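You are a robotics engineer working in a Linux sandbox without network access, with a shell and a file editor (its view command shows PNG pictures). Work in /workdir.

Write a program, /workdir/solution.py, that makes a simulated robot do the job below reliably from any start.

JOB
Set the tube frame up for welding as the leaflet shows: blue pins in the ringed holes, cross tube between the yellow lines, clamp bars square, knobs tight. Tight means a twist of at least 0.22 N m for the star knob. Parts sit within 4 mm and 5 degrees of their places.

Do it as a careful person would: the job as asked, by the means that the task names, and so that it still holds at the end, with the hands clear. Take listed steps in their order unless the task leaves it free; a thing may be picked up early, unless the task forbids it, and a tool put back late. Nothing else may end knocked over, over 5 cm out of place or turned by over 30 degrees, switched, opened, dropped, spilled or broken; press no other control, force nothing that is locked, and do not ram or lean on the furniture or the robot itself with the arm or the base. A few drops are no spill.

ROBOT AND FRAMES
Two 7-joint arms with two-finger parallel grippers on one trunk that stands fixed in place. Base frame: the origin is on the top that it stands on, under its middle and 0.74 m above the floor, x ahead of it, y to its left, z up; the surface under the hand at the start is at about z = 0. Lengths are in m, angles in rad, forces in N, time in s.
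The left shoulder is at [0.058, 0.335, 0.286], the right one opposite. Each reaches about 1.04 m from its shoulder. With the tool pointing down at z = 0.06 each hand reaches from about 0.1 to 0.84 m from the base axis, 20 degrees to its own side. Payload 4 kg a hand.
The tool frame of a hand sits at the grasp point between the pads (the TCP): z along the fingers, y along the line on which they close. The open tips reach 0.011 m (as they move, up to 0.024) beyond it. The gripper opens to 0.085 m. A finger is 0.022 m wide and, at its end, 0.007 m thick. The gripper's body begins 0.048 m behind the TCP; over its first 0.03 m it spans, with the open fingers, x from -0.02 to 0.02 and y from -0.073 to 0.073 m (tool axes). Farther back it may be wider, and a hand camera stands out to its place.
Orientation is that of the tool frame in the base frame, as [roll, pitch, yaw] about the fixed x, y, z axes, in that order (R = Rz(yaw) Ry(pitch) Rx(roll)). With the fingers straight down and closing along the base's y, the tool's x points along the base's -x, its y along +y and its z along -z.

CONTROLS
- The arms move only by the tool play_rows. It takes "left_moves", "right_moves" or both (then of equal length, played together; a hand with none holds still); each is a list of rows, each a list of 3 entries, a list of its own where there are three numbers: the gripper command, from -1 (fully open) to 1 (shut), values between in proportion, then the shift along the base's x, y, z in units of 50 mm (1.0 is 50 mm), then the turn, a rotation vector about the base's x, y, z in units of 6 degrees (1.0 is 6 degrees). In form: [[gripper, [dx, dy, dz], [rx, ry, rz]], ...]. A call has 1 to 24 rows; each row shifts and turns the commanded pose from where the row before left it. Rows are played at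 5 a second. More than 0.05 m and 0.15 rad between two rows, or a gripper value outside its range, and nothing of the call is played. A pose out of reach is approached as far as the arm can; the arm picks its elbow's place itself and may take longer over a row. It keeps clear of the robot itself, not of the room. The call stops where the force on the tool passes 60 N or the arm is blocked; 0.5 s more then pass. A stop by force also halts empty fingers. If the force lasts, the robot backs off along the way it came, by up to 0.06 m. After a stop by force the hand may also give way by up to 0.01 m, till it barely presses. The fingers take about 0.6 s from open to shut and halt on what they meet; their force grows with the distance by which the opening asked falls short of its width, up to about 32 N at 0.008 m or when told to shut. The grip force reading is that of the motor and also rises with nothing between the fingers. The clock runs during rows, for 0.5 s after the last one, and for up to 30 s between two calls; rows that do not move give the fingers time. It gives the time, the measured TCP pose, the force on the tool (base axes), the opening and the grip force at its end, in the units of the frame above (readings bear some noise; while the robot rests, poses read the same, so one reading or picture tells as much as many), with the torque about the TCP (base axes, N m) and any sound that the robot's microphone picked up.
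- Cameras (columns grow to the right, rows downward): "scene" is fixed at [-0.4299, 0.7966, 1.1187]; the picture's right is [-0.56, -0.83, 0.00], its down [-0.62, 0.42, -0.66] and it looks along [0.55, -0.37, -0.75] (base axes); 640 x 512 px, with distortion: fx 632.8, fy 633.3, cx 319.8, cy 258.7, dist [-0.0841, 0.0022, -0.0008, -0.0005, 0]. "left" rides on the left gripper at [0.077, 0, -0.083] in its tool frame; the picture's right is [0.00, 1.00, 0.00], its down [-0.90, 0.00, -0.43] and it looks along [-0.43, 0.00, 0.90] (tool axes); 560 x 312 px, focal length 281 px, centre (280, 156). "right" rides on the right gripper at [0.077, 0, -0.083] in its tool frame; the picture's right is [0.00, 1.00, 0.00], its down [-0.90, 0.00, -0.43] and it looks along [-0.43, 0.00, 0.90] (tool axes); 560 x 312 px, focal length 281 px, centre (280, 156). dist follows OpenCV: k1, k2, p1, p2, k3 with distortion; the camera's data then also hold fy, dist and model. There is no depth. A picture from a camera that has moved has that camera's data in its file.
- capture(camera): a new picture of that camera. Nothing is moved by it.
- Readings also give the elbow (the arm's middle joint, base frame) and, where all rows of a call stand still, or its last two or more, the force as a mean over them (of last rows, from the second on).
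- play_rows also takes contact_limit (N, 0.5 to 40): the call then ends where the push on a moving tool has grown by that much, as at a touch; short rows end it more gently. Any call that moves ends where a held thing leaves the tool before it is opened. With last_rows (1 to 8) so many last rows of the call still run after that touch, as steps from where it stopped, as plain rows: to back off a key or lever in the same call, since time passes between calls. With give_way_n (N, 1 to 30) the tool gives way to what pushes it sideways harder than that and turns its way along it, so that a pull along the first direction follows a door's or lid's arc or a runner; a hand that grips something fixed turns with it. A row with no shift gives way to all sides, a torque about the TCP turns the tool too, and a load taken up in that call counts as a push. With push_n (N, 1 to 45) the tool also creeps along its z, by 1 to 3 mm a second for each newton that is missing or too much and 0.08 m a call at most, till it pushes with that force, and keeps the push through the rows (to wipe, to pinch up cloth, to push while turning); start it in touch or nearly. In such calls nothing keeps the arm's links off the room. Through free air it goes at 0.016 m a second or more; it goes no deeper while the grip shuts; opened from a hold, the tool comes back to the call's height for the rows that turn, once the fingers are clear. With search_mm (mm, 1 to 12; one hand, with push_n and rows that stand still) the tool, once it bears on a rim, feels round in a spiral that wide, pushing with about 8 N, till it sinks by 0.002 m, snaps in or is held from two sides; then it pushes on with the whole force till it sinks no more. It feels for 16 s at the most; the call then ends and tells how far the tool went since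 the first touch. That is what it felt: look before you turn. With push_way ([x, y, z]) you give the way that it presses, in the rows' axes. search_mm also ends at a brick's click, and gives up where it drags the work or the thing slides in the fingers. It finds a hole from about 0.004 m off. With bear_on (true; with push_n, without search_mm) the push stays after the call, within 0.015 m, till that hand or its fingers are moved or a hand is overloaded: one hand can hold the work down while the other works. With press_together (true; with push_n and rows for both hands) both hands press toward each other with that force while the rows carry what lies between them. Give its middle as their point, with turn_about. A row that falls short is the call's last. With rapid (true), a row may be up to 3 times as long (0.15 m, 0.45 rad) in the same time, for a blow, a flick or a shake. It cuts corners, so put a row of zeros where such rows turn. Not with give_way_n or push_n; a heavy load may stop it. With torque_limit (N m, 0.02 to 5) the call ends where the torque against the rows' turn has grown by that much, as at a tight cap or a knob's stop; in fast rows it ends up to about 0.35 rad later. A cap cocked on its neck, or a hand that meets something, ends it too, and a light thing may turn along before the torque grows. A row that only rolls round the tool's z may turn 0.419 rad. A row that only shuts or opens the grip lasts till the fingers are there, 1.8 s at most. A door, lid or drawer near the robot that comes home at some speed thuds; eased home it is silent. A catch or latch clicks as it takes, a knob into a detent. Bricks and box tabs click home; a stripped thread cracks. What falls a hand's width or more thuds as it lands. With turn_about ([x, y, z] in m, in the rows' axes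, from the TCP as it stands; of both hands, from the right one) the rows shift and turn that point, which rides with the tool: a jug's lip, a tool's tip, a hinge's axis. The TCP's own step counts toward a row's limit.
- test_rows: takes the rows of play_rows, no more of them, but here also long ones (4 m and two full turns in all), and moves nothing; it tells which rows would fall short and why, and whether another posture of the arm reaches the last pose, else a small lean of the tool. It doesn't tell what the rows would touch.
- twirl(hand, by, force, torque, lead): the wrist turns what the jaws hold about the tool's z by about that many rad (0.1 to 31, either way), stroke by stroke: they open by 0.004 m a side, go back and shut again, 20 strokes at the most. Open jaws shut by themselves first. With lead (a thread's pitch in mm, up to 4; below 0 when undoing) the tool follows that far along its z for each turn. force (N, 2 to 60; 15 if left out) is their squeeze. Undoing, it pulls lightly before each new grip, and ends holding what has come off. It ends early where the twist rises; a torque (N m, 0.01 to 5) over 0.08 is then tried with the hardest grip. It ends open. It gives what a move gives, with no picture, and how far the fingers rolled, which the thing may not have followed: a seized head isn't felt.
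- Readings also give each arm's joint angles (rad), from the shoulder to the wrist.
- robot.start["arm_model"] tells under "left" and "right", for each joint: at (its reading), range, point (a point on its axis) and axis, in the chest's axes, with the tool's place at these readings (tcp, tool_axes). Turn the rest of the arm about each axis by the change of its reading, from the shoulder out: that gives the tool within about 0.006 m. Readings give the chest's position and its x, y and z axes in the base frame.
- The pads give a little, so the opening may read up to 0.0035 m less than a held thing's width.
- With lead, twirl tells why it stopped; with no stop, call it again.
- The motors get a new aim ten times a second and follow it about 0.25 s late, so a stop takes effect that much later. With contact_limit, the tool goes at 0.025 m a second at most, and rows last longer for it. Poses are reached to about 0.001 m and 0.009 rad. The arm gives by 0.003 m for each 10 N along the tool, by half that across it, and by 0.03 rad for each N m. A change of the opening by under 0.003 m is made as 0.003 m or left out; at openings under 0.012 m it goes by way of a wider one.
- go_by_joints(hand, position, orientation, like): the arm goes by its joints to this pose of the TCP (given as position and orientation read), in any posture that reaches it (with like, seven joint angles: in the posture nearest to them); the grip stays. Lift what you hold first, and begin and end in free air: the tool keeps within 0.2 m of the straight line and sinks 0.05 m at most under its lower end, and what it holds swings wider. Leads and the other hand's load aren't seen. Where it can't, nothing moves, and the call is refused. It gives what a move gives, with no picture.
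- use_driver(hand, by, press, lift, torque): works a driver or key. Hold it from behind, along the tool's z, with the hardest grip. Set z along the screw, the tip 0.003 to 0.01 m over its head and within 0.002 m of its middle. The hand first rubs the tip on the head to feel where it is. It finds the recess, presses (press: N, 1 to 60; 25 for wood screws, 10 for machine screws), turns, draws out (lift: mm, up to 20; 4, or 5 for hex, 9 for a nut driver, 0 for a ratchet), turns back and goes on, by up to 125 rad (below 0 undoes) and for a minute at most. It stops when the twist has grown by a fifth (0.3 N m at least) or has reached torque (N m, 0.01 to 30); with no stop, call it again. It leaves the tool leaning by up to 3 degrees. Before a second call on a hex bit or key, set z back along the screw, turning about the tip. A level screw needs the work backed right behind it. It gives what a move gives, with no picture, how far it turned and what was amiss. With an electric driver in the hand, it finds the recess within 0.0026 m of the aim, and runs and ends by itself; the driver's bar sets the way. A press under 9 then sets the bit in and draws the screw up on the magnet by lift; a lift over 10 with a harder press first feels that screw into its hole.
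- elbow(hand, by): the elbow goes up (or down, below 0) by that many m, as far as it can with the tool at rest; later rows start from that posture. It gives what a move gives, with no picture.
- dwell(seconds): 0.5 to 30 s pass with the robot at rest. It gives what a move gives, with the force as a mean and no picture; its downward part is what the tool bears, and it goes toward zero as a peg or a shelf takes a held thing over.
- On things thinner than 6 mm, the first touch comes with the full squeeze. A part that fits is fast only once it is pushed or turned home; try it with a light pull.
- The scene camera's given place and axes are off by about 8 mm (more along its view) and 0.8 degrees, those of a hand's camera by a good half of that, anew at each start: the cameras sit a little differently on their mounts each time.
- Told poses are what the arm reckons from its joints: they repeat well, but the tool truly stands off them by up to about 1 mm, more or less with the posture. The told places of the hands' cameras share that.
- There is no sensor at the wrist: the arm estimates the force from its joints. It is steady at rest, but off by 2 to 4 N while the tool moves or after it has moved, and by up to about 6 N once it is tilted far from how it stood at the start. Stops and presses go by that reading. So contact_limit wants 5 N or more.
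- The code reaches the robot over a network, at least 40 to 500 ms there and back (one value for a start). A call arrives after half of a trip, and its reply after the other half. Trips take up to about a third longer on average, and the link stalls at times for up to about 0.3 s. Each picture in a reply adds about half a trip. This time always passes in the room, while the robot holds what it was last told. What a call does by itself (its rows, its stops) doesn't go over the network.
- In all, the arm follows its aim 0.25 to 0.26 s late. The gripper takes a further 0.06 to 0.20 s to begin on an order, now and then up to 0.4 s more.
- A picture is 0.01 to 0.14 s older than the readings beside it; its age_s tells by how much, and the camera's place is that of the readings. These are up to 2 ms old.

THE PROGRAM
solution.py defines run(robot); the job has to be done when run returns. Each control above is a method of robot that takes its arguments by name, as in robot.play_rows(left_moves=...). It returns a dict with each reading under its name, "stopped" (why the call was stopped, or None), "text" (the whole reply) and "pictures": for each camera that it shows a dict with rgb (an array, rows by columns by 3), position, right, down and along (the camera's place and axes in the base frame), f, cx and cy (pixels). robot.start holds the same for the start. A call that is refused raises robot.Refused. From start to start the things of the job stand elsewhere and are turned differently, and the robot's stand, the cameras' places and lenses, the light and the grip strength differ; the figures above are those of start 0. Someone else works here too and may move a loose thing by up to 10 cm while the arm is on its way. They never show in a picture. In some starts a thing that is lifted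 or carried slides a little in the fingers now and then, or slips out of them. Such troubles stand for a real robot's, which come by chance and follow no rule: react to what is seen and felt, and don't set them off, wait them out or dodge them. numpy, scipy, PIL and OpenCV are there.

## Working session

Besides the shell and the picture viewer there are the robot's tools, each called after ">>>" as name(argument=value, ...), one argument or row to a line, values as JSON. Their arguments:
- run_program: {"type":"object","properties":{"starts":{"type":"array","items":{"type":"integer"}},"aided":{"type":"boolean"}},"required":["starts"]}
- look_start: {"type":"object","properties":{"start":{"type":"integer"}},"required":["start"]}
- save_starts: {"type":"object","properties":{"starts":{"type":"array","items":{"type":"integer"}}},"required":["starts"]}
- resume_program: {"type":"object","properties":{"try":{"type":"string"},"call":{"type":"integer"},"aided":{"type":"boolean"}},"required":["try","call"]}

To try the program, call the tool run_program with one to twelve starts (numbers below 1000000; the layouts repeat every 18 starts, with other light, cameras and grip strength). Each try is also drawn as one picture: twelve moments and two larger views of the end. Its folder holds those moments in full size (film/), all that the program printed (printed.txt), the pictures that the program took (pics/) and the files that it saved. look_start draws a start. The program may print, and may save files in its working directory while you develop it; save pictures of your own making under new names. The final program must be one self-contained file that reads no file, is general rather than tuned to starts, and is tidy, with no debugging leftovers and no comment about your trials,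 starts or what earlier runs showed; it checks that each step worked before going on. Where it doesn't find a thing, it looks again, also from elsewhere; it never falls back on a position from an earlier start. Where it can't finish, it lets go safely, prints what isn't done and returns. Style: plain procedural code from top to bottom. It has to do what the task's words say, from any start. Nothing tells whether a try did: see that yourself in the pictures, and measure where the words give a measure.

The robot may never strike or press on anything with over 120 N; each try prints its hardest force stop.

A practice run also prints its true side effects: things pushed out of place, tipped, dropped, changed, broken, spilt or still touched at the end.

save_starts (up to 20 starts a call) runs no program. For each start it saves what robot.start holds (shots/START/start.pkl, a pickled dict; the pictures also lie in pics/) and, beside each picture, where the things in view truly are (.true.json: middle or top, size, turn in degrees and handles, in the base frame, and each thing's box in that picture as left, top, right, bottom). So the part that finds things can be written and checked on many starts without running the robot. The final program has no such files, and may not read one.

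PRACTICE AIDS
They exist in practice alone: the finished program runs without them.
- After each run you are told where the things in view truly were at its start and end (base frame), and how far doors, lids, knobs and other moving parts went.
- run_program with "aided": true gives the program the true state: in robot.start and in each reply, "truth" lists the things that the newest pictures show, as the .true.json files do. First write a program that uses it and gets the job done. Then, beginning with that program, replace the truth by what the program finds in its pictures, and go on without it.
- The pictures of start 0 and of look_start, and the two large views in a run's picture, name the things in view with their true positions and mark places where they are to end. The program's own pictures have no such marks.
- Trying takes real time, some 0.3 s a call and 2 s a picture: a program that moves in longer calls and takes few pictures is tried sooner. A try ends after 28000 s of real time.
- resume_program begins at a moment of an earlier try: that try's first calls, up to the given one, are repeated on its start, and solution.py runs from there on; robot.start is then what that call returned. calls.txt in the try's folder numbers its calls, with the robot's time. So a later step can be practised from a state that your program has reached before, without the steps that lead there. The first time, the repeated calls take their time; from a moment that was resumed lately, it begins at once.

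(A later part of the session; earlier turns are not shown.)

View /workdir/view/end048.png

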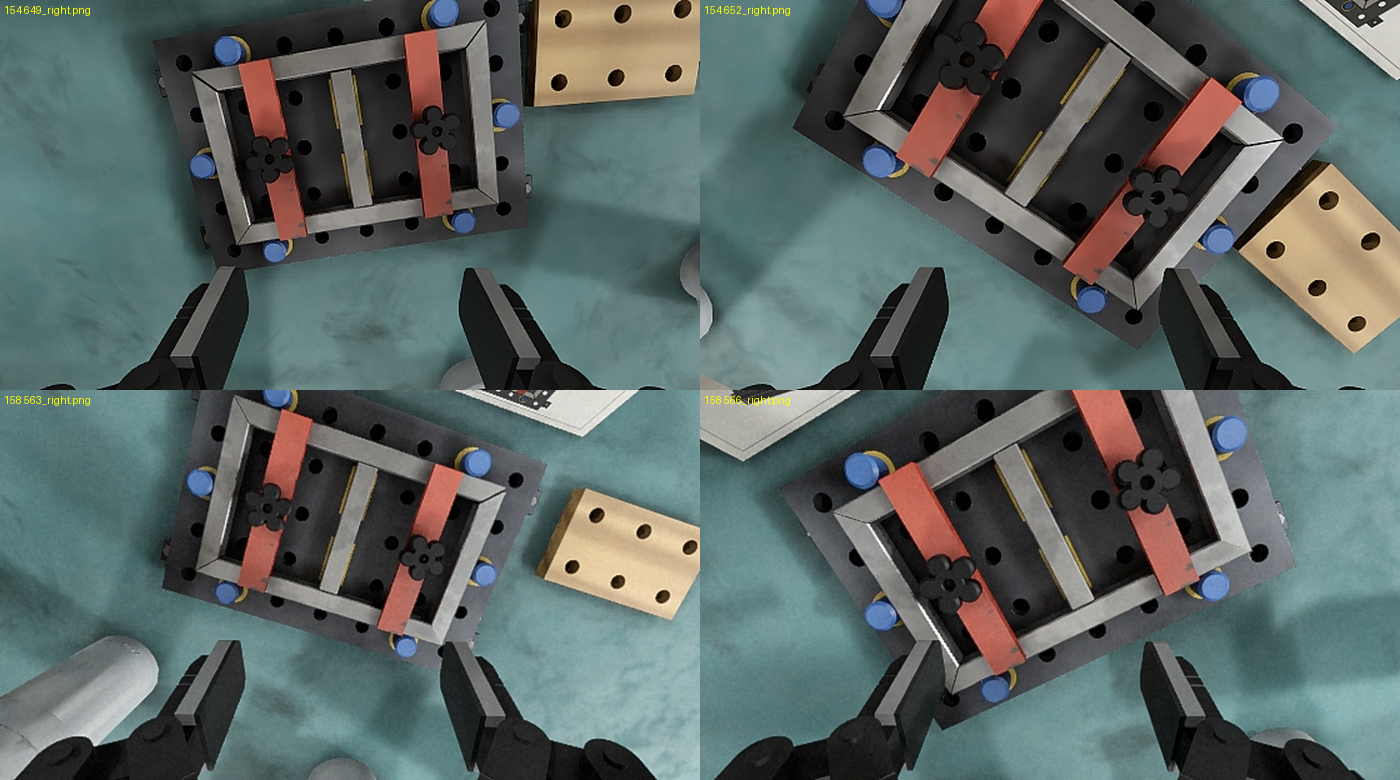

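```bash
cd /workdir && cat > dev/measure48.py <<'EOF'
import numpy as np
# per start: pins | long | short | bars | cross | knobs  (mm, degrees)
D="""
138 330 293 299 96 437 327 528 262 391 30|336 191 -99 490 167 81|432 305 171 394 53 -9|425 253 -99 401 105 81|413 179 -9|426 254 403 103
139 351 8 460 34 505 230 309 274 265 79 419 301|461 138 77 309 172 -103|414 279 167 356 30 -13|402 227 -103 367 81 -103|386 154 167|402 229 368 80
140 326 285 353 -14 248 27 430 244 230 226 448 45|262 128 -85 417 142 95|327 262 -175 349 8 5|333 210 -85 346 60 -85|340 135 -175|333 209 345 62
141 446 107 303 336 357 40 412 304 248 72 214 269|253 174 -80 406 201 100|307 313 -170 351 62 10|317 261 100 343 113 -80|329 188 -170|343 112 318 261
142 263 35 324 299 371 1 430 265 232 233 462 67|270 138 -81 424 162 99|366 23 9 326 276 -171|335 225 -81 359 76 -81|347 150 -171|359 75
143 335 16 367 314 440 55 462 254 262 276 240 77|428 156 84 274 173 -96|365 292 174 337 39 -6|360 240 -96 343 91 84|351 165 174|343 89 360 239
144 208 256 358 33 296 327 404 298 445 103 249 62|250 163 -78 403 195 102|354 55 12 301 304 -168|311 253 102 342 107 -78|326 180 -168|341 106
145 303 259 411 287 260 63 499 217 457 21 347 -7|456 123 78 303 155 -102|406 264 168 352 15 -12|395 212 -102 364 67 -102|379 140 167|364 65 396 212
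146 434 280 285 56 547 116 382 1 269 167 532 226|452 78 35 365 205 -145|513 213 124 304 69 -55|470 183 -145 346 98 -145|408 142 -55|469 182 347 97
147 355 34 316 332 421 295 448 97 249 71 223 270|258 173 -83 412 193 98|353 57 8 318 310 -173|344 108 -83 326 258 -83|335 182 -172|345 107 324 257
148 389 249 329 -28 221 141 485 192 497 80 232 30|402 45 32 317 177 -147|466 179 123 252 42 -58|296 70 -148 423 151 -148|358 112 -58|422 150 295 70
149 407 -11 448 255 336 263 509 161 234 90 295 -4|438 86 59 304 165 -121|437 235 149 307 15 -31|333 60 -121 409 190 -120|371 126 -31|408 189 333 60
150 185 96 328 235 219 -11 468 92 325 -47 435 199|381 38 44 273 150 -136|419 183 134 235 5 -46|274 42 44 381 146 44|326 94 134|381 148 272 40
151 320 -23 444 217 217 20 471 108 340 260 188 128|382 60 41 279 177 -139|427 202 131 233 35 -49|273 69 -139 386 168 41|330 118 131|273 68 386 166
152 278 20 236 125 369 274 387 -9 519 141 478 245|436 81 49 320 185 -132|294 37 -41 463 227 138|328 77 -132 428 189 48|379 132 138|427 188 327 76
153 368 257 448 0 344 -42 247 17 464 198 264 215|433 100 85 278 114 -95|367 234 175 346 -20 -5|362 182 -95 350 33 -94|355 107 175|348 33 361 181
154 412 175 303 148 259 -47 455 -92 346 -118|304 46 -103 455 11 77|407 153 -13 350 -95 -13|362 -44 -103 396 102 -102|379 29 167|396 101
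155 359 4 324 302 430 265 453 66 230 241 254 42|264 144 -83 419 163 97|357 27 7 326 280 -173|351 79 -83 332 227 -83|342 154 -173|334 227 350 78
156 330 293 299 95 437 327 528 262 497 64 391 30|337 191 -99 490 167 81|434 305 171 394 52 -9|426 253 -99 402 104 81|413 178 -9|426 254 403 103
157 352 8 460 34 505 230 309 274 265 79 419 301|461 137 77 309 172 -103|413 279 167 356 30 -13|402 227 -103 368 82 -103|385 154 167|402 229 370 81
158 326 285 353 -14 248 27 430 244 230 227 448 44|261 128 -85 416 142 95|327 262 -175 349 9 5|333 210 -85 345 61 -85|339 135 -175|345 62
159 446 106 304 336 356 40 411 304 248 72 214 269|253 173 -80 407 201 100|307 314 -171 352 62 10|317 261 100 342 114 -80|329 188 -170|344 112 318 260
160 263 36 324 298 370 2 430 265 232 234 461 67|270 138 -81 423 162 99|367 24 9 327 276 -171|336 224 -82 358 77 -81|347 149 -171|359 75 336 223
161 368 315 335 16 440 55 462 254 262 276 241 77|429 157 84 274 173 -96|365 292 174 337 40 -6|359 240 -96 342 91 84|351 165 174|344 89 360 238
"""
R=np.array([-150,-100+100j,-100-100j,100+100j,100-100j,150])
for l in D.strip().split('\n'):
    s=l[:3]; g=[np.array(x.split(),float) for x in l[4:].split('|')]
    c=lambda a:a[:,0]+1j*a[:,1]
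    P=c(g[0].reshape(-1,2)); o=g[4][0]+1j*g[4][1]; t=np.exp(1j*np.radians(g[1][2]))
    m=R[np.abs(((P-o)/t)[:,None]-R).argmin(1)]
    t=np.sum((P-P.mean())*np.conj(m-m.mean())); t/=abs(t); o=P.mean()-t*m.mean()
    e=[np.abs((P-o)/t-m).max()]; a=0
    for k,(p,y) in enumerate(((77.5j,0),(127.5,90),(75,0),(0,90)),1):
        A=g[k].reshape(-1,3); q=(c(A)-o)/t; e.append(np.minimum(abs(q-p),abs(q+p)).max())
        a=max(a,np.abs((A[:,2]-np.degrees(np.angle(t))-y+90)%180-90).max())
    q=(c(g[5].reshape(-1,2))-o)/t; e.append(np.minimum(abs(q-75),abs(q+75)).max())
    print(s,np.round(e,1),round(a,1))
EOF
python3 dev/measure48.py; md5sum solution.py good/solution_047.py runs/048_start161/solution.py; grep -n "open(\|pickle\|truth\|imwrite\|\.save\|print(\|time\.\|import " solution.py; grep -n -i "trial\|earlier run\|debug\|todo\|start [0-9]" solution.py; python3 -m pyflakes solution.py 2>&1 | head
```

```text
138 [0.8 1.1 1.4 1.1 0.7 1.9] 0.1
139 [0.8 1.2 0.8 1.1 1.2 1.6] 0.1
140 [0.6 0.8 1.7 0.8 1.  1.5] 0.2
141 [1.  0.8 1.4 1.2 1.  2.2] 0.1
142 [1.1 0.5 1.5 1.  0.  1. ] 0.0
143 [0.8 0.9 0.4 0.9 0.3 1.8] 0.2
144 [1.  1.2 1.  0.6 0.7 1.2] 0.1
145 [0.9 1.6 0.8 1.4 0.5 1.7] 0.8
146 [1.  0.9 0.9 0.6 1.  1.8] 0.5
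147 [0.7 0.5 1.1 1.3 1.2 1.8] 0.5
148 [0.7 1.4 0.5 1.  1.6 1.1] 0.6
149 [0.7 0.7 0.9 1.1 0.6 2. ] 0.5
150 [1.  0.6 1.  1.1 0.7 1.9] 0.3
151 [1.  1.2 0.7 0.8 0.3 1.6] 0.0
152 [1.  0.9 1.2 0.5 1.3 1.2] 0.6
153 [1.3 1.1 0.9 0.4 1.  1.7] 0.7
154 [0.9 0.9 1.4 0.9 0.7 0.8] 0.7
155 [1.  0.7 0.7 1.2 0.7 1.4] 0.2
156 [0.5 0.6 0.9 0.9 0.8 1.7] 0.1
157 [0.8 0.6 0.7 0.9 0.3 1.7] 0.2
158 [1.  1.2 1.5 0.8 0.5 1.4] 0.1
159 [0.7 1.6 1.  0.8 0.8 2.3] 0.9
160 [0.7 0.4 0.8 1.  1.4 1.7] 0.9
161 [0.8 1.  1.3 1.2 0.6 2.1] 0.3
0d81a9fba620f9304cf403d81aa4a4ed  solution.py
0d81a9fba620f9304cf403d81aa4a4ed  good/solution_047.py
0d81a9fba620f9304cf403d81aa4a4ed  runs/048_start161/solution.py
6:import itertools
7:from types import SimpleNamespace
9:import cv2
10:import numpy as np
11:from scipy import ndimage
12:from scipy.optimize import least_squares
13:from scipy.spatial.transform import Rotation
2103:        print("Trouble: %s." % trouble)
2146:            print("Not done: the %s at (%.3f, %.3f) on the jig." % (place.kind, *place.uv))
python3.13: No module named pyflakes
```

```bash
cd /workdir && tail -110 solution.py
```

```text
    move = choose_move(parts, place, ways)
    if move is None and (place.kind not in ROUND or in_some_place(parts[0])):
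        for part in parts:
            part.sure = False
        raise Trouble("no way was found to move the %s" % place.kind)
    if move is None:
        mislaid(parts[0])
        corners = corners_of(parts[0])
        fish_out(place.kind, np.append((corners.min(axis=0) + corners.max(axis=0))[:2] / 2, parts[0].at[2]), 0.008)
    elif move.place is None:
        carry(move)
    else:
        part = adjust(move) if nearly_placed(move.part, place) else carry(move)
        place.tries += 1
        check_placing(place, part)


def fill(place):
    """Do the next thing toward filling a place. What has fallen onto the jig is dealt with first."""
    kind = place.kind
    doubtful = [part for part in W.parts if not part.sure and (part.kind == kind or over_plate(part.at, 0.03))]
    strays = [part for part in loose(*COUNT) if over_plate(part.at, 0.03) and part.at[2] > 0.035 and not in_some_place(part)]
    there = [part for part in loose(kind) if nearly_placed(part, place)]
    if doubtful:
        examine(doubtful[0])
    elif not (strays or all_found(kind) or (kind in W.sought and loose(kind))):
        search(kind)
        W.sought.add(kind)
        if not loose(kind):
            raise Trouble("no %s was found" % kind)
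    elif W.in_doubt:
        review()
    elif strays:
        W.in_doubt = True
        if there or strays[0].kind != kind:
            bring(strays[:1], next(other for other in W.places if other.kind == strays[0].kind), (detour_moves,))
        else:
            bring(strays[:1], place)
    elif there and kind != "knob" and (misplacement(there[0], target_of(place, W.active)) < allowance(place)).all():
        place.part = there[0]
    else:
        bring(there or [part for part in loose(kind) if not in_some_place(part)] or loose(kind), place)


def recover(hand):
    """Get a hand free after trouble: what it still holds is put back, and it is lifted clear."""
    if W.held[hand] is not None:
        W.in_doubt |= bool(over_plate(pose_now(hand)[:3], 0.12))
        try:
            heed(hand, W.now["stopped"] if "left the tool" in (W.now["stopped"] or "") else None)
            if W.came_from is not None:
                must_shift(hand, raised(pose_now(hand), max(0.14 - pose_now(hand)[2], 0.0)))
                set_down(hand, *W.came_from)
        except Trouble:
            set_free(hand)
    if W.held[hand] is not None or W.grip[hand] > 0.9:
        set_free(hand)
    shift(hand, raised(pose_now(hand), max(0.14 - pose_now(hand)[2], 0.0)))


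def attempt(step, *arguments):
    """Do a step and tell whether it went through; after trouble the hand is got free."""
    try:
        step(*arguments)
        return True
    except (Trouble, W.robot.Refused) as trouble:
        print("Trouble: %s." % trouble)
    recover(W.active)
    return False


def survey(hand):
    """Calibrate a hand's camera, and find the parts on its side of the bench."""
    take_over(hand)
    first = [] if W.plate_for else [find_plate()]
    views = calibrate(hand)
    if W.leaflet is None:
        W.leaflet = find_leaflet(views + [corrected(view) for view in first])
    for view in views:
        update_map(view)
    views = views[:1] + scan(hand, bench_points(*SIDE[hand]))
    for kind in ("long tube",) if hand == "left" else ("pin", "clamp bar", "knob"):
        find_parts(views, kind)


def set_up():
    """Fill the places in their order, and look the jig over before each clamping step."""
    troubles, reviewed = 0, set()
    for _ in range(150):
        place = next((place for place in W.places if place.part is None), None)
        if place is None or troubles > 10 or place.tries > 12:
            return
        if place.kind in ("clamp bar", "knob") and place.kind not in reviewed:
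            reviewed.add(place.kind)
            W.in_doubt = True
        if not attempt(fill, place):
            troubles += 1 if loose(place.kind) else 2
        elif place.part is not None:
            troubles = 0


def run(robot):
    begin(robot)
    if all(any(attempt(survey, hand) for _ in range(3)) for hand in ("right", "left")):
        set_up()
        attempt(review, True)
    attempt(park, W.active)
    for place in W.places:
        if place.part is None:
            print("Not done: the %s at (%.3f, %.3f) on the jig." % (place.kind, *place.uv))
```

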